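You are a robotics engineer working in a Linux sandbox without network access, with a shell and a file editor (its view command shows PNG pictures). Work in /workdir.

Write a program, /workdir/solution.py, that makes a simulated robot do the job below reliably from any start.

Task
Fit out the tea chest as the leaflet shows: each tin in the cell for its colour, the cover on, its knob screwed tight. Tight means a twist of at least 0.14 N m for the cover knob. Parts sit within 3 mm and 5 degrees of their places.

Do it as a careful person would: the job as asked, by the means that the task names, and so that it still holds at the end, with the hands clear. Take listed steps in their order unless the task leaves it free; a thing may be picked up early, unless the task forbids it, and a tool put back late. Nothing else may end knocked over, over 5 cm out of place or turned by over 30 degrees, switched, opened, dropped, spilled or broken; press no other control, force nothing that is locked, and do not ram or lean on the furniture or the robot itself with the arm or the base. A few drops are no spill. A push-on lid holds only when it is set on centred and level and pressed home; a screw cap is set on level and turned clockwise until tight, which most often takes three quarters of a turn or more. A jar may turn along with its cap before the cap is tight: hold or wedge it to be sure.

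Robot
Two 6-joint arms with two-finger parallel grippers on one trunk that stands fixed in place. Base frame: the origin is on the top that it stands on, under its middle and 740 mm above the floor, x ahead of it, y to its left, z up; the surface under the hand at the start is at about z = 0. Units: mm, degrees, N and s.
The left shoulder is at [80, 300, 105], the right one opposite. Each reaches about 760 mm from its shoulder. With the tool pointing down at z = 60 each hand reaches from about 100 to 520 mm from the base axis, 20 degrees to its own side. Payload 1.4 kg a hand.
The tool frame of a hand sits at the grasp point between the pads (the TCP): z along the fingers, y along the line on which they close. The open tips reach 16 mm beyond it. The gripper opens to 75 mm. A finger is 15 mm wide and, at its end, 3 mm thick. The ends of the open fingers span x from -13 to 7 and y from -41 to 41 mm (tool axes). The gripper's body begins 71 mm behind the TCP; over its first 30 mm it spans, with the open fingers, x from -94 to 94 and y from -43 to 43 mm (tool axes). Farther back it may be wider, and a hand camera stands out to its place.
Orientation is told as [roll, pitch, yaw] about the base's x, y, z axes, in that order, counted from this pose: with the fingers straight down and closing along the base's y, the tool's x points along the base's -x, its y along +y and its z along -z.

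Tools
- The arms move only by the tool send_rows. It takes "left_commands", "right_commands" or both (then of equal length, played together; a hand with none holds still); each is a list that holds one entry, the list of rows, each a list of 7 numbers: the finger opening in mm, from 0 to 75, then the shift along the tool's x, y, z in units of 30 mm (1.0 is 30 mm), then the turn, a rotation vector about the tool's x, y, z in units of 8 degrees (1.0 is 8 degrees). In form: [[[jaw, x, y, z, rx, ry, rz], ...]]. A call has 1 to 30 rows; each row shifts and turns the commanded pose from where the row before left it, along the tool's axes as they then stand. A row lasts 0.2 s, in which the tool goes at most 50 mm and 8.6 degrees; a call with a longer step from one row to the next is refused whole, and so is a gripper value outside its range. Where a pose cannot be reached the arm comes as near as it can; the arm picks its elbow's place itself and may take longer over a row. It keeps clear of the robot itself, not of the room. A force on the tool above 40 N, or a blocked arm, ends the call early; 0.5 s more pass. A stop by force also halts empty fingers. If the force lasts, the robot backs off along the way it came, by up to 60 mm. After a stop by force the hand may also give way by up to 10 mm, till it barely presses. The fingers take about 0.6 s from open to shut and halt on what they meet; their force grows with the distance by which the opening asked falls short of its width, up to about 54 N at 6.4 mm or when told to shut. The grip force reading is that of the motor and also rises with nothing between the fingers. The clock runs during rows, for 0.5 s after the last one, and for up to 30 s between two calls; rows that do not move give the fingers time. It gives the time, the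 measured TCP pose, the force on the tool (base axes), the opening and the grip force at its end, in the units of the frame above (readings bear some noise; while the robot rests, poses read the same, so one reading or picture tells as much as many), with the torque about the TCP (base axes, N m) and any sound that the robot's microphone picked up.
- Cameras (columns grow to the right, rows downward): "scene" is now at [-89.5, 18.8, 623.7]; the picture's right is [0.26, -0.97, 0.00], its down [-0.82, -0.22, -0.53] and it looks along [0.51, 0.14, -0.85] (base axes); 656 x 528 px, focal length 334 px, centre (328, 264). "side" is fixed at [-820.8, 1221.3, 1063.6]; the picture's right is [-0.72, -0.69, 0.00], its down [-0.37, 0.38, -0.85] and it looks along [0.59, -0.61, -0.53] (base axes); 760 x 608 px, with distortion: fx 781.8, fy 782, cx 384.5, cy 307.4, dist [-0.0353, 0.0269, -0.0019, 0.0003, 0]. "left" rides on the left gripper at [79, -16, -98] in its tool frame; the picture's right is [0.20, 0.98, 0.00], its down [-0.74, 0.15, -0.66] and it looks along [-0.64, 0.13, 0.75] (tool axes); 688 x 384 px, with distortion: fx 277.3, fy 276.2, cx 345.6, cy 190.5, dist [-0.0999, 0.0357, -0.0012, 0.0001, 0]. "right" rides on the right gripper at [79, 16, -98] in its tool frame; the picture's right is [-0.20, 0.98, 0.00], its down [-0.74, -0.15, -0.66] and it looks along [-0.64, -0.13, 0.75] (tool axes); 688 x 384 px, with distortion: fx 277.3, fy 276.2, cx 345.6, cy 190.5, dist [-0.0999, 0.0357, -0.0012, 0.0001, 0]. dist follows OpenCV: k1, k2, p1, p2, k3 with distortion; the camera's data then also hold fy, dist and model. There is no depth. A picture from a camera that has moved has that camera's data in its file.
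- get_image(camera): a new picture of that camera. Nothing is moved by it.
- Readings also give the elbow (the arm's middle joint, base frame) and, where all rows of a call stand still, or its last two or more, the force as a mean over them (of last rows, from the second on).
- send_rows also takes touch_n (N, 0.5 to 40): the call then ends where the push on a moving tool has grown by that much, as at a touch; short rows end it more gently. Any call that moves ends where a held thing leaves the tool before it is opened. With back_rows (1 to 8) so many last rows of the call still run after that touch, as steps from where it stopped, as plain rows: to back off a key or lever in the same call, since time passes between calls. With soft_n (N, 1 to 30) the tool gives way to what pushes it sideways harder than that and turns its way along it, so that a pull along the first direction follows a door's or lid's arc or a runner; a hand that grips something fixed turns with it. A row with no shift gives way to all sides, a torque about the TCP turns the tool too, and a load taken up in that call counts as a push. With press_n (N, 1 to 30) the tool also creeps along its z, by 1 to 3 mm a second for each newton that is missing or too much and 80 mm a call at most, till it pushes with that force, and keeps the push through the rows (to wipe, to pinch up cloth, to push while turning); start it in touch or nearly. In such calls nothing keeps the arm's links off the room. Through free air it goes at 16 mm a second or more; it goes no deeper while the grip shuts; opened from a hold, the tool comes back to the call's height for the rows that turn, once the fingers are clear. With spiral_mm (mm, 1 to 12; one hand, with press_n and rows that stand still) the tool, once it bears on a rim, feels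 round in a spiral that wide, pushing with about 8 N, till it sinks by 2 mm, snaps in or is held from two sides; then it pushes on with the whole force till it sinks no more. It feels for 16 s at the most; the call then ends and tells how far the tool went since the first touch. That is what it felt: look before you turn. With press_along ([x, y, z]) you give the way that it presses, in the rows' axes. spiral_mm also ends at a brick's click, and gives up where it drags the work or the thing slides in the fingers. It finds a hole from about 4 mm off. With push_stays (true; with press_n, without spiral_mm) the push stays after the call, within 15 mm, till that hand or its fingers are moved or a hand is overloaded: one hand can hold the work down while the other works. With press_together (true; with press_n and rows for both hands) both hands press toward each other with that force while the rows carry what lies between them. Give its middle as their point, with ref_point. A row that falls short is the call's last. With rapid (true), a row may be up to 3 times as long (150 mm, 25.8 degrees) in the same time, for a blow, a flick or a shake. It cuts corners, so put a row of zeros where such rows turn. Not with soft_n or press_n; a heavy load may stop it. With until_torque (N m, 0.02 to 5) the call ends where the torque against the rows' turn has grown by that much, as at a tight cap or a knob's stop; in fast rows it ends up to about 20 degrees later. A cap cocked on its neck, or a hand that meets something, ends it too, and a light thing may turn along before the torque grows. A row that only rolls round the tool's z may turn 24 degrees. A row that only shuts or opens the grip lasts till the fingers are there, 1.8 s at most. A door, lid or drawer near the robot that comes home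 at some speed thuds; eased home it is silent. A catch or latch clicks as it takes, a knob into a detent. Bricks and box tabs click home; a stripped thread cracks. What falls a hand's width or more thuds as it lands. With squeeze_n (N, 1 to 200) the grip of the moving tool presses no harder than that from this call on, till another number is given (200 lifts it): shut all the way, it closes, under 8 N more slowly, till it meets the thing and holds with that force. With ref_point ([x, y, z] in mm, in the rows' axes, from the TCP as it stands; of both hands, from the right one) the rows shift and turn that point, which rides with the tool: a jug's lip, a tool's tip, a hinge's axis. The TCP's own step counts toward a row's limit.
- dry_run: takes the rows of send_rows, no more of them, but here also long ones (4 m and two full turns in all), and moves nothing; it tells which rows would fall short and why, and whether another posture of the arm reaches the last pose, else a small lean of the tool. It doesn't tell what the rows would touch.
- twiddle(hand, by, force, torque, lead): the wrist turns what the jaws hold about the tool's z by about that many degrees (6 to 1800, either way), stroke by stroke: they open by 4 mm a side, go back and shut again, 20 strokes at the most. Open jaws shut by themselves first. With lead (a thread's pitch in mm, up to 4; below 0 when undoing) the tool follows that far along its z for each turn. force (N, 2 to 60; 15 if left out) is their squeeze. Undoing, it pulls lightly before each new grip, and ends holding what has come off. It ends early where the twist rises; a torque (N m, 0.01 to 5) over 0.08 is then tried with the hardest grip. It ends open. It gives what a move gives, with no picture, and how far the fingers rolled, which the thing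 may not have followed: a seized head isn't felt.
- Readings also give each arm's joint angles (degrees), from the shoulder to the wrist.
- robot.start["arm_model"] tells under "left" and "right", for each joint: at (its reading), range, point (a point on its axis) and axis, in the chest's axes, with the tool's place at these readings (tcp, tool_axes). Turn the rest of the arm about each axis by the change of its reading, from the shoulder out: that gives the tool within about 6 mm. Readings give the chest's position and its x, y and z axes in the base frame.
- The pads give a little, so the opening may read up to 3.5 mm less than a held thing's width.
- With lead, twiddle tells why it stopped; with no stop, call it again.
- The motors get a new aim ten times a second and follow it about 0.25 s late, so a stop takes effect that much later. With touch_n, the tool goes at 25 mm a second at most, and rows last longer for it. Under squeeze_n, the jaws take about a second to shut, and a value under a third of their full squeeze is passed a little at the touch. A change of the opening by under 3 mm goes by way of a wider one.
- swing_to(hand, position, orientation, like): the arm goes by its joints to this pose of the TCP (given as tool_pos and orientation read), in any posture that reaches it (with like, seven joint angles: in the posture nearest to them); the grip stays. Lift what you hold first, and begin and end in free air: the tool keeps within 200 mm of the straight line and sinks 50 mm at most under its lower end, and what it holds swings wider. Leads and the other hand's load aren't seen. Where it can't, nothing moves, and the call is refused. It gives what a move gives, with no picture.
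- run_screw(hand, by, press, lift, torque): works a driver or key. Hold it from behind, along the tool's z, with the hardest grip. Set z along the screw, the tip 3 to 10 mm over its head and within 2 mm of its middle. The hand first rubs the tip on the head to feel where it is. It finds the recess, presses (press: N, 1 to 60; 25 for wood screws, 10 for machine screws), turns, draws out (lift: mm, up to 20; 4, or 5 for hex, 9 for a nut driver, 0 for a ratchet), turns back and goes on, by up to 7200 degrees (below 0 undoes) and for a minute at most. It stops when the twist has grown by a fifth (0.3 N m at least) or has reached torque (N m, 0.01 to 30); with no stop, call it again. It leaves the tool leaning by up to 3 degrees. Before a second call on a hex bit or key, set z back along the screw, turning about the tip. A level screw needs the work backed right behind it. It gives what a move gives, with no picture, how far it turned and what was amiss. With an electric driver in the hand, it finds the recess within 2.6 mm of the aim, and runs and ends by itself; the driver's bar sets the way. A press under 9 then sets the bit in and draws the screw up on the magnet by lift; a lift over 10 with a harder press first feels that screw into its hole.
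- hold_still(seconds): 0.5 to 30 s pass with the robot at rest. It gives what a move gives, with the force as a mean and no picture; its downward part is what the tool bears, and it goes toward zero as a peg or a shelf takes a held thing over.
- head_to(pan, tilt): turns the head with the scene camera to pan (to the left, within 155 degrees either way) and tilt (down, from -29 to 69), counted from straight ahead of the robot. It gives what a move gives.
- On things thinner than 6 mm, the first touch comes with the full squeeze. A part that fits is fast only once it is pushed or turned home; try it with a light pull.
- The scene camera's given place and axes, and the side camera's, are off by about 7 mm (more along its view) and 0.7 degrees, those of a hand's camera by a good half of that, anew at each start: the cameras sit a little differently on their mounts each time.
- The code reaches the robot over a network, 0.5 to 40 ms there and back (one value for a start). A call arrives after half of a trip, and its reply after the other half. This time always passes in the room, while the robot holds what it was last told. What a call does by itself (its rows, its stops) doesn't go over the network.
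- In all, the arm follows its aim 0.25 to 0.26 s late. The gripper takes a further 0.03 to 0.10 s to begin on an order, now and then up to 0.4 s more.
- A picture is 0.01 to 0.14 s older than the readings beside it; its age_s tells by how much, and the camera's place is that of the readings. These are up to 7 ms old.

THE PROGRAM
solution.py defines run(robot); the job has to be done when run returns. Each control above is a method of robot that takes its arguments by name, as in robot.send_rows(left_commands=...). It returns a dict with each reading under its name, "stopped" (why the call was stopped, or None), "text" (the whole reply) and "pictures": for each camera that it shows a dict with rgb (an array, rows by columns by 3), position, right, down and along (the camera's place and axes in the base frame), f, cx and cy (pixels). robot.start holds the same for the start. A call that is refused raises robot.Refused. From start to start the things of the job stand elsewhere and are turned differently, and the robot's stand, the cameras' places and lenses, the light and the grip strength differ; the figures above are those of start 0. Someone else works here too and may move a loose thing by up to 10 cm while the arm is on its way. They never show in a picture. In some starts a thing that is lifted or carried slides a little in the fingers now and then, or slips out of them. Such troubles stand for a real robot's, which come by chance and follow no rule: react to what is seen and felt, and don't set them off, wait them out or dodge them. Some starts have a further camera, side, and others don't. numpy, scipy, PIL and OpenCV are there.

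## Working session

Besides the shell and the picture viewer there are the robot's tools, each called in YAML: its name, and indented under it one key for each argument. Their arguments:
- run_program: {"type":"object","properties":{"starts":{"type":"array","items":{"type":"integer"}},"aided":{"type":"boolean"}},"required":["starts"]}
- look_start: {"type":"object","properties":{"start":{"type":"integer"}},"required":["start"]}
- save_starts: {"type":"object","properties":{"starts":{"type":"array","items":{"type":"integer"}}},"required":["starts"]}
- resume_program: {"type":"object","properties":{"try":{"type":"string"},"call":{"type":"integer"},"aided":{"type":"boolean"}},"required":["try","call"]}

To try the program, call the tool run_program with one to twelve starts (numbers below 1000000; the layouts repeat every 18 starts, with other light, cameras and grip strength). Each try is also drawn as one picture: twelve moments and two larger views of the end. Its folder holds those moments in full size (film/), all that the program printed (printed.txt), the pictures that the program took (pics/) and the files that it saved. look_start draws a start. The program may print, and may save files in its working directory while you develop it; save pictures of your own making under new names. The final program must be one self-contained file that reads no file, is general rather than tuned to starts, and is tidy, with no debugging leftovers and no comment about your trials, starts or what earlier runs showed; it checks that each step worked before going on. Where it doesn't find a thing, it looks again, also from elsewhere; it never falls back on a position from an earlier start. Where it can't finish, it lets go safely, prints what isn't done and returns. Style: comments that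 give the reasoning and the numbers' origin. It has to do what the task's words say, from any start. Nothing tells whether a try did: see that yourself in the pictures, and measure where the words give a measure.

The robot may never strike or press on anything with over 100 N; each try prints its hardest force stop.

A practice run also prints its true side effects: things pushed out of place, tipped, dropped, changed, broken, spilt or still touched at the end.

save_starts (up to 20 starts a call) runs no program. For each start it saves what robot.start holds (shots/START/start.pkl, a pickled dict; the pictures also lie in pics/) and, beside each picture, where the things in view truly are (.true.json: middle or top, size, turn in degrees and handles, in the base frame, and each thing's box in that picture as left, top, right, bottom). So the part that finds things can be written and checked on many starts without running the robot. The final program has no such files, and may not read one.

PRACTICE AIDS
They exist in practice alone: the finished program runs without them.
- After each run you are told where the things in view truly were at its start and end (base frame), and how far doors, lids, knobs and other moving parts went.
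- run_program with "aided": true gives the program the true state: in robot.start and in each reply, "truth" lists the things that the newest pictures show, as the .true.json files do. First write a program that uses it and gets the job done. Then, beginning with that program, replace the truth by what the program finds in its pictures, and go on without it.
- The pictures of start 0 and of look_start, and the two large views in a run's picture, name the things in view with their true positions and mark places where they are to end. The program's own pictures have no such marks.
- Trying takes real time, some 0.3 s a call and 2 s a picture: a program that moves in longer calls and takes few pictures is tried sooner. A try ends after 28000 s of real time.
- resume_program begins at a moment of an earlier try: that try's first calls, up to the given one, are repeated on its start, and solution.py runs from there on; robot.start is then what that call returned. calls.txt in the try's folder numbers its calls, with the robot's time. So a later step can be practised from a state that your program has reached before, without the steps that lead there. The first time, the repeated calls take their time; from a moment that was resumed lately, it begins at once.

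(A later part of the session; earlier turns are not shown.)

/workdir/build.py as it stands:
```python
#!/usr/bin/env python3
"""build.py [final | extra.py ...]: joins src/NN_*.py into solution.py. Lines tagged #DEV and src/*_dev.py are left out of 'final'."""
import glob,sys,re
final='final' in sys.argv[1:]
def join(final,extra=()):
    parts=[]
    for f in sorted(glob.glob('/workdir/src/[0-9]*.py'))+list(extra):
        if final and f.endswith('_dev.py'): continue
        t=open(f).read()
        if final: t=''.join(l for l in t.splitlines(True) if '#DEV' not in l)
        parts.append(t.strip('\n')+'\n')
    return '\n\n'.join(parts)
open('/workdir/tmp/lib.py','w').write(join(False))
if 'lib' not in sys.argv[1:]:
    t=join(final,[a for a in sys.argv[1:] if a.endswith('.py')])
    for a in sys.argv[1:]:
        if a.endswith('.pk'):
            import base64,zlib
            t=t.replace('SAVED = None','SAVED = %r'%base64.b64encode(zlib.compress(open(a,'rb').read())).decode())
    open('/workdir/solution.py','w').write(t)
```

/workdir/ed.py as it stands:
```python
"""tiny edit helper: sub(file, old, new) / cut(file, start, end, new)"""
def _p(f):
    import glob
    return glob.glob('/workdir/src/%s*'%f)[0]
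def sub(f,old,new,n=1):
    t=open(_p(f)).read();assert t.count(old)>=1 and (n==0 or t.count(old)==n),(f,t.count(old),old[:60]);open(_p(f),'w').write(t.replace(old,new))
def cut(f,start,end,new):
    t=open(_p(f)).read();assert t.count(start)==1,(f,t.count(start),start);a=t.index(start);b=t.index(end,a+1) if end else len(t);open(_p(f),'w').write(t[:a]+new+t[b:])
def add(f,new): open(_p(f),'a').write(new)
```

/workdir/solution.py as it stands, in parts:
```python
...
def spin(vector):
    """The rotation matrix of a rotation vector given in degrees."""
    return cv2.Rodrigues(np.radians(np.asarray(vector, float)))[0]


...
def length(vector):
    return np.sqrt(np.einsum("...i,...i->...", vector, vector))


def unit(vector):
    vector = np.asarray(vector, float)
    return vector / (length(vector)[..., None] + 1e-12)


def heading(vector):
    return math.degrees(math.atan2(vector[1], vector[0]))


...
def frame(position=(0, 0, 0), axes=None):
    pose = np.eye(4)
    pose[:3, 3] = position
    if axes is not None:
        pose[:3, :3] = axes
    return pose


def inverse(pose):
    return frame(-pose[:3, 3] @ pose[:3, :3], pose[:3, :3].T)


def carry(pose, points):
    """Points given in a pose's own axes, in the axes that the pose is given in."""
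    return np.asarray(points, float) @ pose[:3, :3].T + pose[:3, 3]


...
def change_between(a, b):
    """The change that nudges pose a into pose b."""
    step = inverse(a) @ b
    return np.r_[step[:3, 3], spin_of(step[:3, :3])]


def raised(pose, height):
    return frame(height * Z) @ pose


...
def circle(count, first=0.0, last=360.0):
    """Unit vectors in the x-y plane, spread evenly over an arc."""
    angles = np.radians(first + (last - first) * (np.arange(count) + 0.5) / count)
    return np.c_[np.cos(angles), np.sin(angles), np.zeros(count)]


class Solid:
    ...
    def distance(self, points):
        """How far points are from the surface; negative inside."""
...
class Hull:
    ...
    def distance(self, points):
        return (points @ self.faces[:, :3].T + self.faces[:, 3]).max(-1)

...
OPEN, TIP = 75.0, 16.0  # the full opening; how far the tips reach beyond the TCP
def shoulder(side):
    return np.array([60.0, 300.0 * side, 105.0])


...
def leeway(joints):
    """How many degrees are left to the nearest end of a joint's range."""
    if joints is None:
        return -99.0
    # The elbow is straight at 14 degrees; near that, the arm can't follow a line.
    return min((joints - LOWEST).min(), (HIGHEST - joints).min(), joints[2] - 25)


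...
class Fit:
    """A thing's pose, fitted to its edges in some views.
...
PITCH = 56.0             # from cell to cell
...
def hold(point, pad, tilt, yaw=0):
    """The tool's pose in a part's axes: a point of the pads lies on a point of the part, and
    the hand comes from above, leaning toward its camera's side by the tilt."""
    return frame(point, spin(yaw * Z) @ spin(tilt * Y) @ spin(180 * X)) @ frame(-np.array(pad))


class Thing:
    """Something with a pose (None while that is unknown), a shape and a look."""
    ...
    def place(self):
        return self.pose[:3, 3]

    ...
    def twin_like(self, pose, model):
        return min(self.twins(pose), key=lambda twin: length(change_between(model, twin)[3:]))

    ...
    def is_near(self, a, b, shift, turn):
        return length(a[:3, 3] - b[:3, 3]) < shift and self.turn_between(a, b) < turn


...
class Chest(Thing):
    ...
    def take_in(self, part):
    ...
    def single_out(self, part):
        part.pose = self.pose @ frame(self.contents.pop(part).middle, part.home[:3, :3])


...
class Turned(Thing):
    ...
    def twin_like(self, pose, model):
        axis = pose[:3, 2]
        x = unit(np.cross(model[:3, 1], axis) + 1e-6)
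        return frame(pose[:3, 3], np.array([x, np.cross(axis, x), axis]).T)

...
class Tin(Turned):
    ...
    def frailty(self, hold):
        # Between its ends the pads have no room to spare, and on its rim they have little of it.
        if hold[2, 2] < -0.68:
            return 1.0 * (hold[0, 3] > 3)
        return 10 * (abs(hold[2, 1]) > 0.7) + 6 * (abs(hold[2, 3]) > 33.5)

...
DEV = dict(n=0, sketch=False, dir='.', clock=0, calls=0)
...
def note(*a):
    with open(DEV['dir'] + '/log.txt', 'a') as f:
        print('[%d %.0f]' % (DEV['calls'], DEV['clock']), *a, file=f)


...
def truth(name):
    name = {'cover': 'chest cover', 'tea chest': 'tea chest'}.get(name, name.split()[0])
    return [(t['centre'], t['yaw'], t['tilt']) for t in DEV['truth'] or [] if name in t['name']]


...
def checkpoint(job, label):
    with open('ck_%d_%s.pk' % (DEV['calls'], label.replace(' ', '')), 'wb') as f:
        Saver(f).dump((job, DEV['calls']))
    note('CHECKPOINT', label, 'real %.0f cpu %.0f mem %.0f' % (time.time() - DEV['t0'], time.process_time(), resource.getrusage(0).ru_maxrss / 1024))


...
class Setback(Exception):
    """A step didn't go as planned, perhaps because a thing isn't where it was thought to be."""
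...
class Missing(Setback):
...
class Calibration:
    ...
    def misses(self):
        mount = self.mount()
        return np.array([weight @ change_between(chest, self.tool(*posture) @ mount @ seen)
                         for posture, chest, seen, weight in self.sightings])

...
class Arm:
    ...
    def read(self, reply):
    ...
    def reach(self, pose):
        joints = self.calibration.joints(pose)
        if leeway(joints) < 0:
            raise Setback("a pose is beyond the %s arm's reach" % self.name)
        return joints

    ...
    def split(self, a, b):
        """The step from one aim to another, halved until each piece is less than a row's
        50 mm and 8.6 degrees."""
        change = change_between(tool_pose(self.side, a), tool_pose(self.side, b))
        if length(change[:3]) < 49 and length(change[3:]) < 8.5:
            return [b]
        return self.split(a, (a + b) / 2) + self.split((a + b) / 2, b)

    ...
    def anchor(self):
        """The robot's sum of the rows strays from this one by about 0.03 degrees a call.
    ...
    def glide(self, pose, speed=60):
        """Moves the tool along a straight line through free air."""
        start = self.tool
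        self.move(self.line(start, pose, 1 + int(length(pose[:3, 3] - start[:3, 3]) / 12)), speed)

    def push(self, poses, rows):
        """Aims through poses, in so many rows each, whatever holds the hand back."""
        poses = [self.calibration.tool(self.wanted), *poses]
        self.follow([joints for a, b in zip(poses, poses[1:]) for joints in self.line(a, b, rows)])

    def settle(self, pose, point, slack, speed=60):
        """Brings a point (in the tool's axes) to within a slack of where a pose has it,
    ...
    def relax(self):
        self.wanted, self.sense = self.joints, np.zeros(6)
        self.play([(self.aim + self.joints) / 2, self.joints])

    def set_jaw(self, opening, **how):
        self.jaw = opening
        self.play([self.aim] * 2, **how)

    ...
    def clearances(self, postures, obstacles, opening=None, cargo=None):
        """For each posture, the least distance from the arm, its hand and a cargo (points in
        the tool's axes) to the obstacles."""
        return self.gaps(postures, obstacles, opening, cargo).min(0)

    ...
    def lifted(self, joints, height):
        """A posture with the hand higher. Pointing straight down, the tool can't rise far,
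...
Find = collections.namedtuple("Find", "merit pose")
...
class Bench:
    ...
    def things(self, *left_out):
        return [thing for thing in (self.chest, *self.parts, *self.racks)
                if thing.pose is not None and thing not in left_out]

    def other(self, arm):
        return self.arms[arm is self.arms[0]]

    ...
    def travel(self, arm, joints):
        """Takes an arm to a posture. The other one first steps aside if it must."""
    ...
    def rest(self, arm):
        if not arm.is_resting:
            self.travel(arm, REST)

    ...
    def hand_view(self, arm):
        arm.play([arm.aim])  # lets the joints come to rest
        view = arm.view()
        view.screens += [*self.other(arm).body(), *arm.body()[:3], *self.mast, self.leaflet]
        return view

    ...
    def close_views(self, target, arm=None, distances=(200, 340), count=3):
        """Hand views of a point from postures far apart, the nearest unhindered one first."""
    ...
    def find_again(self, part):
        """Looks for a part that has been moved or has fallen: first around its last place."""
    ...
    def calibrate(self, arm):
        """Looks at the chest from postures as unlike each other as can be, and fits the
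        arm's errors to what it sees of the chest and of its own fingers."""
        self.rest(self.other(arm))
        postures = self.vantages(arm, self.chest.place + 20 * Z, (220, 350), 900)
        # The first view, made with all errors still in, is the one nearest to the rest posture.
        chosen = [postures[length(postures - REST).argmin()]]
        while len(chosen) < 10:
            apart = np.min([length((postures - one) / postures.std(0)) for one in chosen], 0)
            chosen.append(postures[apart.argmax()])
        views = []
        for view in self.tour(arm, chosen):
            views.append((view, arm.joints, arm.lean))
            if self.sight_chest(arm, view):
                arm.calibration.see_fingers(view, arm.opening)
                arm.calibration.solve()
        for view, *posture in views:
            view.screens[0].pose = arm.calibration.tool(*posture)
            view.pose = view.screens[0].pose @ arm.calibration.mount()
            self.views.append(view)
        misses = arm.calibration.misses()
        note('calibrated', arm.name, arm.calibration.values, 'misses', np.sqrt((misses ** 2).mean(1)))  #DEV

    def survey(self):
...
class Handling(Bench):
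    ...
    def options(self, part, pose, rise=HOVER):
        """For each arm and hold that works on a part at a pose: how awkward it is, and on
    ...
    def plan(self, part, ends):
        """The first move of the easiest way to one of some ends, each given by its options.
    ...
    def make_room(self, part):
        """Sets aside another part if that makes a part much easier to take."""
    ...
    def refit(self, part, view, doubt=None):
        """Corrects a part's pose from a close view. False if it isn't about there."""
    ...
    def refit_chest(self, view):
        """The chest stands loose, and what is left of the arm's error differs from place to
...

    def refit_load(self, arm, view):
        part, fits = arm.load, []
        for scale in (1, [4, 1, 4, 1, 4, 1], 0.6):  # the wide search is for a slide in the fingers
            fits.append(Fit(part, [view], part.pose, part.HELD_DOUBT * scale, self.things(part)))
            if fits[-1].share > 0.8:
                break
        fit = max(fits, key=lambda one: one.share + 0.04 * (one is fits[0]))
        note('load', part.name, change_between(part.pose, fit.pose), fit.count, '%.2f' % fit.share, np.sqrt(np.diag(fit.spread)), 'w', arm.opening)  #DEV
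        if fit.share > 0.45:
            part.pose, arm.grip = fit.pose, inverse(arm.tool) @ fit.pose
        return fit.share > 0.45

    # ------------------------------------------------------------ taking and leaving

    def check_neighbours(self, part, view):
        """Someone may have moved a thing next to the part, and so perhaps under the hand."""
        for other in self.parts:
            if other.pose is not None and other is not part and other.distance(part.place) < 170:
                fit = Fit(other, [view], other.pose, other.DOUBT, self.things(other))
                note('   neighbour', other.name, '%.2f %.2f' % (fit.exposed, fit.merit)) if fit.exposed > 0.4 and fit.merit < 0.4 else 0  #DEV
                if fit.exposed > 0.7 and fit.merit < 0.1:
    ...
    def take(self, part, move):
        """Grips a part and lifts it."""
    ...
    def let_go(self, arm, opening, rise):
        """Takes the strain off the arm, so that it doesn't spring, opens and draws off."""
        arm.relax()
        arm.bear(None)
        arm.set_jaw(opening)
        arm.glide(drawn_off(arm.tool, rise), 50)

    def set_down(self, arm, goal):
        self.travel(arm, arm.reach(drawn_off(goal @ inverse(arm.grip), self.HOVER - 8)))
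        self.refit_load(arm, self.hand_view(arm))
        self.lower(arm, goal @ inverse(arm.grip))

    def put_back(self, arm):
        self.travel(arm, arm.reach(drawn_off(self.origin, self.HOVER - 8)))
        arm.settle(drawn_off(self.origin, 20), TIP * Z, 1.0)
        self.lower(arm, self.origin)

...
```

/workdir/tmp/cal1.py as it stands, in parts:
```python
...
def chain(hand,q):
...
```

View /workdir/tmp/a.png

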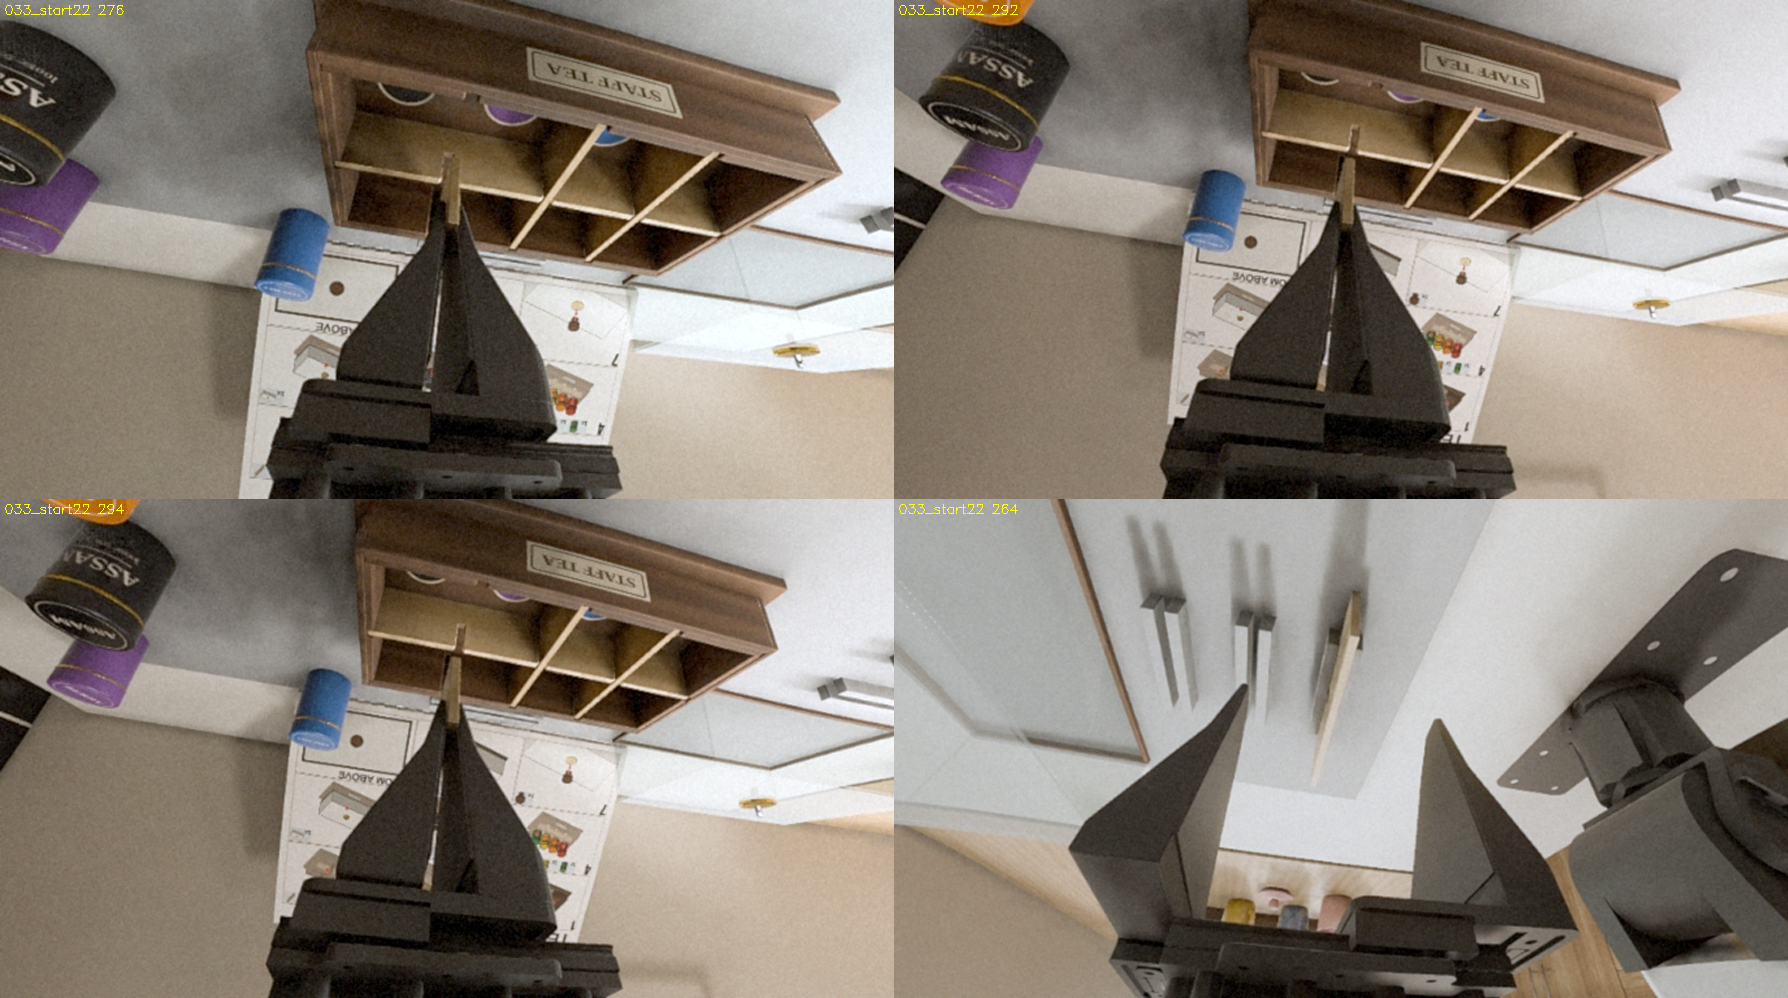

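```bash
cd /workdir && cat > src/80_fitting.py <<'EOF'
# ---------------------------------------------------------------- putting parts in


class Fitting(Handling):
    """How each kind of part goes into its place. Heights count from the part's place."""

    def home_of(self, part, model):
        """The part's place in the chest, turned as nearly like a model pose as it may be."""
        return part.twin_like(self.chest.pose @ part.home, model)

    def seat(self):
        """The knob's pose when it is screwed down."""
        return self.cover.pose @ inverse(self.cover.home) @ self.knob.home

    def measure(self, arm):
        """Measures the load and the chest in one picture, so that the camera's error cancels."""
        view = self.hand_view(arm)
        if not self.refit_load(arm, view):
            raise Setback("the %s doesn't sit in the fingers as it did" % arm.load.name)
        if not self.refit_chest(view):
            raise Missing(self.chest)

    # ------------------------------------------------------------ dividers

    def insert_divider(self, arm, home):
        """The grooves leave 0.6 mm a side, less than the arm can be aimed. So the near end is
        dipped inside the chest and rubbed along the wall until it snaps into its groove;
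        then the far end is swung about it until that drops in too. The rim is at a height
        of 40, and the grooves are 3.5 mm deep."""
        divider = arm.load
        corner = np.array([divider.half, 0, -divider.HALF_HEIGHT])
        corners = np.array([corner, corner * [-1, 1, 1]])

        def aim(along, aside, height, far_aside, far_height):
            """The tool's pose that puts the two lower corners so far from their places."""
            turn = spin(np.degrees([0, far_height - height, aside - far_aside]) / (2 * divider.half))
            return home @ frame(corner + [along, aside, height], turn) @ frame(-corner) @ inverse(arm.grip)

        def offsets():
            """How far the near and the far corner are from their places: along, aside, up."""
            return carry(inverse(home) @ divider.pose, corners) - corners

        self.travel(arm, arm.reach(aim(-14, 0, 58, 0, 82)))
        arm.glide(aim(-14, 0, 48, 0, 70))
        self.measure(arm)
        home = self.home_of(divider, home)
        arm.settle(aim(-12, 0, 44, 0, 66), carry(arm.grip, corner), 2.0)
        arm.settle(aim(-10, 0, 31, 0, 54), carry(arm.grip, corner), 1.0)
        arm.push([aim(4, 0, 31, 0, 54)], 4)
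        # Once in the groove, the near end stops following the rubbing and has gone forward.
        for width in (4, 7, 10):
            ends = []
            for side in (width, -width, width):
                arm.push([aim(5, side, 31, side, 54)], 4)
                ends.append(offsets()[0, 1])
            note('   rub', np.array(ends), offsets().round(1).ravel())  #DEV
            if abs(ends[2] - ends[1]) < 3 and (offsets()[0, 0] > -3 or width == 10):
                break
        else:
            raise Setback("the %s doesn't find its groove" % divider.name)
        groove = np.mean(ends[1:])
        for width in (4, 8, 12):
            arm.push([aim(5, groove, 31, groove, 44)], 3)
            for side, height in ((0, 34), (width, 30), (-width, 28), (width, 26), (0, 24)):
                arm.push([aim(5, groove, 31, groove + side, height)], 4)
            note('   swing', offsets().round(1).ravel())  #DEV
            if offsets()[1, 2] < 33.5:
                break
        else:
            raise Setback("the far end of the %s doesn't find its groove" % divider.name)
        far = offsets()[1, 1]
        for height in (20, 10, 0, -8):
            arm.push([aim(0, groove, height, far, height)], 3)
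        for depth in (-8, -14, -20):  # if it sticks, it is joggled under a push of 4 to 10 N
            if offsets()[:, 2].max() > 3:
                arm.push([aim(along, groove + side, depth, far + side, depth - 8)
                          for along, side in ((6, 0), (0, 6), (-6, 0), (0, -6), (0, 0))], 2)
        note('   down', offsets().round(1).ravel())  #DEV
        if offsets()[:, 2].max() > 4:
            raise Setback("the %s doesn't go all the way down" % divider.name)
        self.let_go(arm, divider.LOOSE, 40)

    # ------------------------------------------------------------ tins

    def lower_tin(self, arm, home):
        """A cell leaves 2 mm a side; its edges are at a height of 38 to 40."""
        tin = arm.load
        # The tin comes in from the side that is away from its neighbours, which stand higher.
        ways = [home[:3, 3] - carry(self.chest.pose, other.home[:3, 3]) for other in self.tins if other in self.done]
        away = sum((unit(way) for way in ways if length(way) < 1.25 * PITCH), np.zeros(3))
        self.travel(arm, arm.reach(frame(12 * away + (tin.ABOVE + 4) * Z) @ home @ inverse(arm.grip)))
        arm.glide(raised(home @ inverse(arm.grip), tin.ABOVE))
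        self.measure(arm)
        tool, foot = self.home_of(tin, home) @ inverse(arm.grip), carry(arm.grip, -35 * Z)

        def miss():
            return carry(arm.tool, foot) - carry(tool, foot)

        arm.settle(raised(tool, 44), foot, 0.9)
        arm.push([raised(tool, 26)], 4)
        # If it has come down on an edge, it is slid about on that in a spiral until it drops in.
        for offsets in np.split(np.linspace(4, 12, 24)[:, None] * circle(24, 0, 3 * 360), 8):
            note('   tin', miss())  #DEV
            if miss()[2] < 32.5:
                break
            arm.push([frame(offset - miss() * [0.7, 0.7, 0]) @ raised(tool, 27) for offset in offsets], 3)
        else:
            raise Setback("the %s doesn't go into its cell" % tin.name)
        # It is centred just over the floor, and set down so lightly that it doesn't skid.
        for _ in range(3):
            arm.settle(raised(tool, 3), foot, 0.6, 30)
            arm.push([raised(tool, -0.7)], 3)
            note('   tin', miss())  #DEV
            if length(miss()[:2]) < 1.3:
                break
        self.let_go(arm, tin.LOOSE, 32)

    # ------------------------------------------------------------ cover

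    def lower_cover(self, arm, home):
        """The cover has 2 mm a side around the walls, whose top is at a height of 40. It hangs
        by its stud, where it can turn in the fingers, so it is measured anew for each try."""
        cover = arm.load
        self.travel(arm, arm.reach(raised(home @ inverse(arm.grip), cover.ABOVE)))
        self.measure(arm)
        arm.settle(raised(self.home_of(cover, home) @ inverse(arm.grip), 76), arm.grip[:3, 3], 3)  # over the tins
        for _ in range(6):
            arm.glide(raised(self.home_of(cover, home) @ inverse(arm.grip), 50), 40)
            self.measure(arm)
            home = self.home_of(cover, home)
            tool = home @ inverse(arm.grip)
            arm.settle(raised(tool, 44), arm.grip[:3, 3], 0.6)
            arm.push([raised(tool, 28)], 6)
            note('   cover', change_between(home, cover.pose), arm.force)  #DEV
            if change_between(home, cover.pose)[2] < 33:
                break
        else:
            raise Setback("the cover doesn't go over the chest")
        arm.push([raised(tool, -12)], 8)
        note('   cover', change_between(home, cover.pose), arm.force)  #DEV
        if change_between(home, cover.pose)[2] > 5:
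            raise Setback("the cover doesn't go all the way down")
        self.let_go(arm, cover.LOOSE, 32)

    # ------------------------------------------------------------ knob

    def lower_knob(self, arm, home):
        """Sets the knob on the stud and gives it a first turn, so that it stays there. On its
        thread it stops at a height of 6, on the stud's tip at more than 11."""
        knob = arm.load
        self.travel(arm, arm.reach(raised(home @ inverse(arm.grip), knob.ABOVE)))
        for _ in range(4):
            view = self.hand_view(arm)
            if not self.refit_load(arm, view):
                raise Missing(knob)
            self.cover.pose = self.chest.pose @ self.cover.home
            self.refit(self.cover, view, [2, 2, 0.4, 0.4, 0.4, 1])
            home = knob.twin_like(self.seat(), home)
            tool = home @ inverse(arm.grip)
            arm.settle(raised(tool, 17), carry(arm.grip, -16 * Z), 0.6)
            arm.push([raised(tool, 10), raised(tool, -2)], 4)
            miss = change_between(home, knob.pose)
            note('   knob', miss, arm.force)  #DEV
            if miss[2] < 9.5 and length(miss[:2]) < 3.5:
                break
            arm.glide(raised(tool, knob.ABOVE - 8))
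        else:
            raise Setback("the knob doesn't go over the stud")
        arm.push(self.stroke(arm, raised(home, 2), inverse(arm.grip), 0), 2)
        self.let_go(arm, knob.LOOSE, 25)

    def stroke(self, arm, axle, grasp, back=80):
        """The tool's poses, 8 degrees apart, for as long a clockwise turn about the stud as the
        arm can make, beginning up to so many degrees back."""
        obstacles = self.obstacles(arm, self.knob)

        def is_free(tool):
            joints = arm.calibration.joints(tool)
            return (min(leeway(joints), leeway(arm.calibration.joints(raised(tool, 30)))) > 2
                    and arm.clearances([joints], obstacles, self.knob.LOOSE)[0] > 3)

        def sweep(yaws):
            return list(itertools.takewhile(is_free, (axle @ frame(axes=spin(yaw * Z)) @ grasp for yaw in yaws)))

        return sweep(range(8, back + 1, 8))[::-1] + [axle @ grasp] + sweep(range(-8, -81, -8))

    def sight_knob(self, arm):
        """Measures the knob on its stud. Gives its height, or None if it can't be made out."""
        self.knob.pose = raised(self.seat(), 3)
        if self.refit(self.knob, self.hand_view(arm), [2.5, 2.5, 3, 1, 1, 1]):
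            note('KNOB', self.knob.place - self.seat()[:3, 3])  #DEV
            return self.knob.place[2] - self.seat()[2, 3]
        return None

    def wind(self, arm, tools):
        """Turns the knob through one stroke. Gives the twist against a clockwise turn, in N m."""
        now = np.argmin([length(change_between(tool, arm.tool)[3:]) for tool in tools])
        arm.move([arm.reach(tool) for tool in tools[now::-1]], 200)
        arm.anchor()
        arm.set_jaw(0, squeeze_n=20)  # the pads then slip round a seated knob, and the thread is safe
        arm.push(tools[1:], 1)
        twist = arm.moment[2]
        note('   stroke', twist, arm.opening, change_between(tools[-1], arm.tool))  #DEV
        if arm.is_empty:
            raise Missing(self.knob)
        arm.set_jaw(self.knob.LOOSE, squeeze_n=200)
        return twist

    def tighten(self, arm, axle, grasp):
        """Turns the knob in small steps with the full grip. True if it holds against that.
        Friction adds up to 0.1 N m to the reading, so 0.14 are sure from a steady 0.24 on.
        Mostly it soon reads 0.4, where it is left, lest the chest turn on the board."""
        arm.move([arm.reach(tool) for tool in self.stroke(arm, axle, grasp, 0)[::-1]], 200)
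        arm.settle(axle @ grasp, 0 * Z, 1.5)
        arm.set_jaw(0)
        twists = []
        for yaw in np.arange(-1.5, -30, -1.5):
            arm.push([axle @ frame(axes=spin(yaw * Z)) @ grasp], 2)
            twists.append(arm.moment[2])
            if twists[-1] > 0.4 or len(twists) > 4 and max(twists) < 0.17:
                break
        note('   tighten', np.array(twists))  #DEV
        arm.relax()
        arm.set_jaw(self.knob.LOOSE)
        return twists[-1] > 0.4 or np.median(twists) > 0.24

    def screw_knob(self):
        """Runs the knob down its six turns of thread, and then tightens it."""
        knob, middle = self.knob, self.seat()[:3, 3] + 2 * Z
        arm = min(self.arms, key=lambda one: length(middle - carry(one.calibration.foot(), shoulder(one.side))))
        axle = frame(middle, spin(heading(shoulder(arm.side) - middle) * Z))
        grasp = max((hold(7 * Z, 6 * Z, tilt) for tilt in range(0, 31, 5)),
                    key=lambda one: len(self.stroke(arm, axle, one)))
        arm.jaw = knob.WIDE
        self.travel(arm, arm.reach(raised(axle @ grasp, 30)))
        self.sight_knob(arm)
        axle[:2, 3] = knob.place[:2]
        tools = self.stroke(arm, axle, grasp)
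        if len(tools) < 4:
            raise Setback("the %s arm has no room to turn the knob" % arm.name)
        arm.glide(axle @ grasp)
        step = 8 * (len(tools) - 1)
        for turned in range(step, 9 * 360, step):
            if (self.wind(arm, tools) > 0.15 or turned > 6 * 360) and self.tighten(arm, axle, grasp):
                break
        else:
            raise Setback("the knob doesn't get tight")
        arm.glide(raised(axle @ grasp, 30), 50)
        height = self.sight_knob(arm)
        if height is None:
            raise Missing(knob)
        if height > 3.5:  # it has jammed at the thread's start; a turn back frees it
            arm.glide(axle @ grasp)
            for _ in range(0, 360, step):
                self.wind(arm, tools[::-1])
            raise Setback("the knob jams before it is down")
EOF
git -C /workdir status >/dev/null 2>&1; mv src/80_job.py tmp/80_job_old.py; cat > src/90_job.py <<'EOF'
# ---------------------------------------------------------------- the job


class Job(Fitting):
    """The leaflet's steps: each one is checked, and done anew if it went wrong."""

    # ------------------------------------------------------------ checking

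    def place_of(self, part):
        """The pose that a part should have once it is put in. The knob then rests on its thread."""
        return raised(self.seat(), 4.5) if part is self.knob else self.chest.pose @ part.home

    def confirm(self, part, views):
        """Checks, in some views or else from further places, that a part sits where it should.
        Grooves, cells and walls leave it either within 3 mm of that or far off."""
        for view in itertools.chain(views, self.close_views(carry(self.place_of(part), part.probes.mean(0)))):
            if part is self.knob or self.refit_chest(view):
                part.pose = home = part.twin_like(self.place_of(part), part.pose)
                if self.refit(part, view, [2, 2, 2, 1, 1, 1]) and part.is_near(part.pose, home, 5, 4):
                    return
                note('confirm', part.name, False, change_between(home, part.pose))  #DEV
        raise Missing(part)

    def has_arrived(self, part):
        """Whether a part that was last known close over its place sits in it."""
        if part.pose is None or length((part.place - self.place_of(part)[:3, 3])[:2]) > 20:
            return False
        with contextlib.suppress(Missing):
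            self.confirm(part, [])
            return True
        return False

    def wants_centring(self, part):
        """A tin in a corner of its cell is more than the allowed 3 mm off, and a picture tells
        its place to 0.5 mm. So from 2 mm on it is put in anew, if the fingers can get at it."""
        return (part in self.tins and length((part.place - self.place_of(part)[:3, 3])[:2]) > 2
                and bool(self.options(part, part.pose, part.ABOVE)))

    def measure_tins(self):
        """From over the cover's stud, the tins hide nearly all of the chest. So they are
        measured in it once more, from the side, and their lids then stand in for it."""
        chest, places = self.chest, collections.defaultdict(list)
        for view in self.close_views(chest.place + 60 * Z, distances=(200, 280)):
            if self.refit_chest(view):
                for tin in self.tins:
                    chest.single_out(tin)
                    self.refit(tin, view, [1.5, 1.5, 0.6, 0.5, 0.5, 0.01])
                    places[tin].append(carry(inverse(chest.pose), tin.place))
                    tin.pose = chest.pose @ frame(np.median(places[tin], 0))
                    chest.take_in(tin)

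    def check_tins(self):
        """A tin may have been nudged while its neighbours went in."""
        self.measure_tins()
        for _ in range(3):
            strays = 0
            for tin in self.tins:
                self.chest.single_out(tin)
                if self.wants_centring(tin):
                    strays += 1
                    self.persist(functools.partial(self.bring, tin), tin)
                self.chest.take_in(tin)
            if not strays:
                break
            self.measure_tins()

    # ------------------------------------------------------------ recovering

    def back_out(self):
        """Gets the hands out of whatever they were at. Nothing on the worktop is over 140 mm high."""
        for arm in self.arms:
            if not arm.load and arm.jaw == 0:
                arm.set_jaw(min(arm.opening + 10, OPEN), squeeze_n=200)
            if arm.tool[2, 3] < 140:
                with contextlib.suppress(Setback):
                    arm.move([arm.lifted(arm.joints, height) for height in (15, 30, 45)], 50)

    def recover(self, part, doubtful):
        """After a setback: puts back a load that keeps failing, and looks again for what is in doubt."""
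        arm = self.holder
        load = arm and arm.load
        self.back_out()
        checkpoint(self, 'recover')  #DEV
        self.fumbles += 1
        if self.holder and (self.fumbles > 2 or load is not part):
            self.put_back(arm)
        elif self.holder:
            self.refit_load(arm, self.hand_view(arm))
        for thing in (self.chest, *self.parts):
            is_lost = thing.pose is None and thing in (self.chest, part)
            if (is_lost or thing in (doubtful, load)) and not (self.holder and thing is load):
                if not (thing is part and self.has_arrived(part)):
                    self.find_again(thing)

    def persist(self, step, part):
        """Does a step, and after each setback looks again and begins it anew, ten times at most."""
        self.mishaps, setback = [], Missing(part) if part.pose is None else None
        for _ in range(10):
            self.attempt = None
            try:
                if setback:
                    self.recover(part, setback.thing)
                return step()
            except Setback as latest:
                note('SETBACK', latest, truth(part.name))  #DEV
                # A thing that goes missing once says nothing against the way that was tried.
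                if self.attempt and (setback or not latest.thing):
                    self.mishaps.append(self.attempt)
                setback = latest
        raise setback

    # ------------------------------------------------------------ the steps

    def bring(self, part):
        """Brings a part to its place, in as many moves as that takes."""
        put = {Divider: self.insert_divider, Tin: self.lower_tin, Cover: self.lower_cover,
               Knob: self.lower_knob}[type(part)]
        views = []
        for moves in range(8):
            if views or not self.holder and part.is_near(part.pose, self.place_of(part), 7, 6):
                self.confirm(part, views)
                if moves > 3 or not self.wants_centring(part):
                    return
                note('CENTRE', part.name)  #DEV
                views = []
            move = self.plan(part, [self.options(part, self.place_of(part), part.ABOVE)])
            if move.cost > 35 and not self.holder and self.make_room(part):  # thrice the usual cost
                continue
            if move.cost == np.inf:
                raise Setback("no hold brings the %s to its place" % part.name, part)
            if not self.holder:
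                self.take(part, move)
                checkpoint(self, 'held ' + part.name)  #DEV
            if move.is_last:
                put(move.arm, move.goal)
                views = [self.hand_view(move.arm)]
            else:
                self.set_down(move.arm, move.goal)
        raise Setback("the %s doesn't come into a hold that takes it to its place" % part.name)

    def fasten_knob(self):
        """Screws the knob tight, and first sets it on again if it has come off."""
        if not self.knob.is_near(self.knob.pose, self.place_of(self.knob), 7, 6) or self.holder:
            self.bring(self.knob)
        self.screw_knob()

    def fit(self, part):
        """Does the leaflet's step for one part."""
        if part is self.cover:
            self.check_tins()
        self.persist(functools.partial(self.bring, part), part)
        if part is self.knob:
            checkpoint(self, 'on stud')  #DEV
            self.persist(self.fasten_knob, part)
        elif part is not self.cover:
            self.chest.take_in(part)
        self.done.append(part)
        checkpoint(self, part.name)  #DEV

    def finish(self):
        """Puts back what is still in a hand, and takes the hands out of the way."""
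        for _ in range(3):
            with contextlib.suppress(Setback, self.robot.Refused):
                self.back_out()
                if self.holder:
                    self.put_back(self.holder)
                for arm in self.arms:
                    self.rest(arm)
                return


def run(robot):
    job = Job(robot)
    try:
        job.survey()
        for part in job.parts:
            job.fit(part)
    except (Setback, robot.Refused) as trouble:
        left = [part.name for part in job.parts if part not in job.done]
        print("Gave up: %s. Not done: %s." % (trouble, ", ".join(left)))
    job.finish()
EOF
cat > tmp/x.py <<'EOF'
from ed import *
cut('70','    def refit_load(self, arm, view):','    # ------------------------------------------------------------ taking and leaving','''    def refit_load(self, arm, view):
        """Corrects how the load sits in the fingers. False if it can't be made out there."""
        part, best = arm.load, Find(0.45, None)
        # The wide search is for a slide in the fingers. It is sooner misled, so it must fit better.
        for scale, handicap in ((1, 0), ([4, 1, 4, 1, 4, 1], 0.08), (0.6, 0.04)):
            fit = Fit(part, [view], part.pose, part.HELD_DOUBT * scale, self.things(part))
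            is_gripped = Thing(part.name, fit.pose, part.solids).distance(carry(arm.tool, (TIP - 3) * Z)) < 1
            note('load', part.name, change_between(part.pose, fit.pose), fit.count, '%.2f' % fit.share, is_gripped, 'w', arm.opening)  #DEV
            if is_gripped and fit.share - handicap > best.merit:
                best = Find(fit.share - handicap, fit.pose)
                if fit.share > 0.8:
                    break
        if best.pose is not None:
            part.pose, arm.grip = best.pose, inverse(arm.tool) @ best.pose
        return best.pose is not None

''')
sub('60','''        misses = arm.calibration.misses()
        note('calibrated', arm.name, arm.calibration.values, 'misses', np.sqrt((misses ** 2).mean(1)))  #DEV''','''        note('calibrated', arm.name, arm.calibration.values, 'misses', np.sqrt((arm.calibration.misses() ** 2).mean(1)))  #DEV''')
sub('40','''        # Between its ends the pads have no room to spare, and on its rim they have little of it.
        if hold[2, 2] < -0.68:
            return 1.0 * (hold[0, 3] > 3)
''','''        if hold[2, 2] < -0.68:  # by its top, where a shallow hold is only for want of room
            return 1.0 * (hold[0, 3] > 3)
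        # Between its ends the pads have no room to spare, and on its rim they have little of it.
''')
EOF
PYTHONPATH=. python3 tmp/x.py && ./build.py final && python3 -c "import ast;ast.parse(open('solution.py').read())" && (python3 -m pyflakes solution.py 2>&1 | head); grep -n "note(\|checkpoint\|DEV\|keep(\|heard(\|sketch" solution.py; awk 'length>120' solution.py | wc -l; wc solution.py; grep -h "load " runs/033*/log.txt runs/030*/log.txt runs/029*/log.txt | wc -l
```

```text
python3.13: No module named pyflakes
0
  2505  15149 123151 solution.py
362
```

```bash
cd /workdir && cat > tmp/x.py <<'EOF'
from ed import *
sub('90','''        """The pose that a part should have once it is put in. The knob then rests on its thread."""
        return raised(self.seat(), 4.5)''','''        """The pose that a part should have once it is put in; for the knob, part way down its thread."""
        return raised(self.seat(), 4)''')
EOF
PYTHONPATH=. python3 tmp/x.py && ./build.py final
```

```text
(no output)
```

run_program:
  starts: [46,47,48]

```text
start 46: the program ran to its end; ended at 1071 s after 753 calls; force stops 0; side effects: none; picture: runs/034_start46/film.png
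truly, at the start (base frame, mm): long divider middle [478.0, 15.0, 27.0], turned -90.0 degrees; short divider middle [248.0, 315.0, 27.0], turned -90.0 degrees; short divider middle [293.0, 315.0, 27.0], turned -90.0 degrees; short divider middle [338.0, 315.0, 27.0], turned -90.0 degrees; breakfast tea tin middle [306.0, -356.0, 43.0], turned -157.0 degrees; ginger tea tin middle [356.0, -274.0, 43.0], turned 51.0 degrees; lemon tea tin middle [550.0, -278.0, 39.0], turned -61.0 degrees; mint tea tin middle [384.0, -493.0, 35.0], turned -85.0 degrees; jasmine tea tin middle [478.0, -195.0, 43.0], turned -142.0 degrees; earl grey tea tin middle [470.0, -280.0, 43.0], turned 8.0 degrees; berry tea tin middle [131.0, -67.0, 35.0], turned -58.0 degrees; assam tea tin middle [428.0, -345.0, 43.0], turned 1.0 degrees; chest cover middle [443.0, 307.0, 56.0], turned -90.0 degrees; cover knob middle [191.0, 229.0, 16.0], turned 148.0 degrees; prep board middle [363.0, 15.0, 11.0], turned -90.0 degrees; tea chest middle [338.0, 15.0, 33.0], turned -90.0 degrees
truly, at the end (base frame, mm): long divider middle [338.0, 15.0, 37.0], turned -90.0 degrees; short divider middle [338.0, -41.0, 37.0], turned 180.0 degrees; short divider middle [338.0, 15.0, 37.0], turned 180.0 degrees; short divider middle [338.0, 71.0, 37.0], turned 180.0 degrees; breakfast tea tin middle [365.0, 98.0, 53.0], turned -32.0 degrees; ginger tea tin middle [365.0, 44.0, 53.0], turned -130.0 degrees; lemon tea tin middle [364.0, -14.0, 53.0], turned -12.0 degrees; mint tea tin middle [365.0, -68.0, 53.0], turned -8.0 degrees; jasmine tea tin middle [310.0, 99.0, 53.0], turned -83.0 degrees; earl grey tea tin middle [309.0, 43.0, 53.0], turned 8.0 degrees; berry tea tin middle [310.0, -13.0, 53.0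], turned -74.0 degrees; assam tea tin middle [310.0, -69.0, 53.0], turned 48.0 degrees; chest cover middle [338.0, 15.0, 66.0], turned -91.0 degrees; cover knob middle [338.0, 15.0, 117.0], turned 88.0 degrees; tea chest middle [338.0, 15.0, 33.0], turned -90.0 degrees; prep board middle [363.0, 15.0, 11.0], turned -90.0 degrees

start 47: the program ran to its end; ended at 1351 s after 856 calls; force stops 0; side effects: none; picture: runs/034_start47/film.png
truly, at the start (base frame, mm): long divider middle [478.0, -35.0, 27.0], turned -90.0 degrees; short divider middle [248.0, 265.0, 27.0], turned -90.0 degrees; short divider middle [293.0, 265.0, 27.0], turned -90.0 degrees; short divider middle [338.0, 265.0, 27.0], turned -90.0 degrees; breakfast tea tin middle [436.0, -403.0, 43.0], turned 99.0 degrees; ginger tea tin middle [466.0, -267.0, 43.0], turned 15.0 degrees; lemon tea tin middle [210.0, -82.0, 43.0], turned -35.0 degrees; mint tea tin middle [61.0, -138.0, 35.0], turned 56.0 degrees; jasmine tea tin middle [154.0, -163.0, 24.0], turned 93.0 degrees; earl grey tea tin middle [376.0, -227.0, 43.0], turned -45.0 degrees; berry tea tin middle [340.0, -402.0, 43.0], turned 152.0 degrees; assam tea tin middle [207.0, -482.0, 40.0], turned 13.0 degrees; chest cover middle [458.0, 318.0, 56.0], turned -89.0 degrees; cover knob middle [231.0, 138.0, 24.0], turned -34.0 degrees; tea chest middle [338.0, -35.0, 33.0], turned -90.0 degrees; prep board middle [363.0, -35.0, 11.0], turned -90.0 degrees
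truly, at the end (base frame, mm): long divider middle [338.0, -35.0, 37.0], turned -90.0 degrees; short divider middle [338.0, -35.0, 37.0], turned 0.0 degrees; short divider middle [338.0, 20.0, 37.0], turned 0.0 degrees; short divider middle [338.0, -91.0, 37.0], turned 0.0 degrees; breakfast tea tin middle [366.0, 48.0, 53.0], turned 157.0 degrees; ginger tea tin middle [367.0, -7.0, 53.0], turned 74.0 degrees; lemon tea tin middle [367.0, -63.0, 53.0], turned 90.0 degrees; mint tea tin middle [366.0, -119.0, 53.0], turned 172.0 degrees; jasmine tea tin middle [310.0, 49.0, 53.0], turned -177.0 degrees; earl grey tea tin middle [311.0, -6.0, 53.0], turned -15.0 degrees; berry tea tin middle [309.0, -63.0, 53.0], turned 146.0 degrees; assam tea tin middle [311.0, -120.0, 53.0], turned -128.0 degrees; chest cover middle [338.0, -35.0, 66.0], turned -91.0 degrees; cover knob middle [338.0, -35.0, 117.0], turned -73.0 degrees; tea chest middle [338.0, -35.0, 33.0], turned -90.0 degrees; prep board middle [363.0, -35.0, 11.0], turned -90.0 degrees

start 48: the program ran to its end; ended at 1107 s after 757 calls; force stops 0; side effects: none; picture: runs/034_start48/film.png
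truly, at the start (base frame, mm): long divider middle [478.0, 65.0, 27.0], turned -90.0 degrees; short divider middle [248.0, 365.0, 27.0], turned -90.0 degrees; short divider middle [293.0, 365.0, 27.0], turned -90.0 degrees; short divider middle [338.0, 365.0, 27.0], turned -90.0 degrees; breakfast tea tin middle [435.0, -279.0, 43.0], turned -1.0 degrees; ginger tea tin middle [269.0, -341.0, 43.0], turned 85.0 degrees; lemon tea tin middle [571.0, -242.0, 35.0], turned 4.0 degrees; mint tea tin middle [244.0, -254.0, 43.0], turned -50.0 degrees; jasmine tea tin middle [452.0, -426.0, 35.0], turned -120.0 degrees; earl grey tea tin middle [480.0, -92.0, 43.0], turned 13.0 degrees; berry tea tin middle [353.0, -329.0, 43.0], turned 143.0 degrees; assam tea tin middle [404.0, -133.0, 43.0], turned 117.0 degrees; chest cover middle [443.0, 357.0, 56.0], turned -90.0 degrees; cover knob middle [131.0, 3.0, 16.0], turned -151.0 degrees; prep board middle [363.0, 65.0, 11.0], turned -90.0 degrees; tea chest middle [338.0, 65.0, 33.0], turned -90.0 degrees
truly, at the end (base frame, mm): long divider middle [338.0, 65.0, 37.0], turned -90.0 degrees; short divider middle [338.0, 9.0, 37.0], turned 180.0 degrees; short divider middle [338.0, 65.0, 37.0], turned -180.0 degrees; short divider middle [338.0, 121.0, 37.0], turned -180.0 degrees; breakfast tea tin middle [365.0, 149.0, 53.0], turned 68.0 degrees; ginger tea tin middle [366.0, 93.0, 53.0], turned 114.0 degrees; lemon tea tin middle [365.0, 38.0, 53.0], turned 48.0 degrees; mint tea tin middle [366.0, -19.0, 53.0], turned 164.0 degrees; jasmine tea tin middle [310.0, 150.0, 53.0], turned -79.0 degrees; earl grey tea tin middle [309.0, 94.0, 53.0], turned 39.0 degrees; berry tea tin middle [309.0, 36.0, 53.0],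 turned 178.0 degrees; assam tea tin middle [311.0, -19.0, 53.0], turned -129.0 degrees; chest cover middle [338.0, 65.0, 66.0], turned -91.0 degrees; cover knob middle [338.0, 65.0, 117.0], turned -108.0 degrees; tea chest middle [338.0, 65.0, 33.0], turned -90.0 degrees; prep board middle [363.0, 65.0, 11.0], turned -90.0 degrees
```

```bash
cd /workdir && cp -r src tmp/src_034 && cp solution.py tmp/solution_034.py && ls runs/034_start46 | head -20 && cat runs/034_start4*/printed.txt | head; grep -c "left the tool" runs/034*/calls.txt; for f in runs/*/log.txt; do grep -H "held thing left" $f | cut -c1-100; done; df -h /workdir | tail -1
```

```text
calls.txt
film
film.png
pics
printed.txt
solution.py
runs/034_start46/calls.txt:0
runs/034_start47/calls.txt:0
runs/034_start48/calls.txt:0
runs/015_start4/log.txt:[461 636] REPLY send_rows stopped in row 11 (left hand): the held thing left
runs/015_start4/log.txt:[461 636] SETBACK the left arm stopped in row 11 (left hand): the held thing
runs/023_start18/log.txt:[436 591] REPLY send_rows stopped in row 8 (left hand): the held thing left
runs/023_start21/log.txt:[309 410] REPLY send_rows stopped in row 10 (left hand): the held thing lef
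runs/023_start21/log.txt:[512 710] REPLY send_rows stopped in row 11 (left hand): the held thing lef
runs/023_start23/log.txt:[383 537] REPLY send_rows stopped in row 14 (right hand): the held thing le
runs/025_start21/log.txt:[371 611] REPLY send_rows stopped in row 5 (left hand): the held thing left
runs/026_start26/log.txt:[342 526] REPLY send_rows stopped in row 5 (right hand): the held thing lef
runs/026_start26/log.txt:[687 1171] REPLY send_rows stopped in row 18 (right hand): the held thing l
runs/026_start26/log.txt:[687 1171] SETBACK the right arm stopped in row 18 (right hand): the held t
runs/026_start26/log.txt:[696 1187] REPLY send_rows stopped in row 13 (right hand): the held thing l
runs/026_start26/log.txt:[696 1187] SETBACK the right arm stopped in row 13 (right hand): the held t
runs/030_start44/log.txt:[396 605] REPLY send_rows stopped in row 2 (right hand): the held thing lef
runs/030_start56/log.txt:[358 552] REPLY send_rows stopped in row 12 (right hand): the held thing le
runs/033_start39/log.txt:[612 881] REPLY send_rows stopped in row 1 (left hand): the held thing left
runs/033_start42/log.txt:[344 488] REPLY send_rows stopped in row 7 (left hand): the held thing left
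/dev/vda        252G  5.2G   76G   7% /
```

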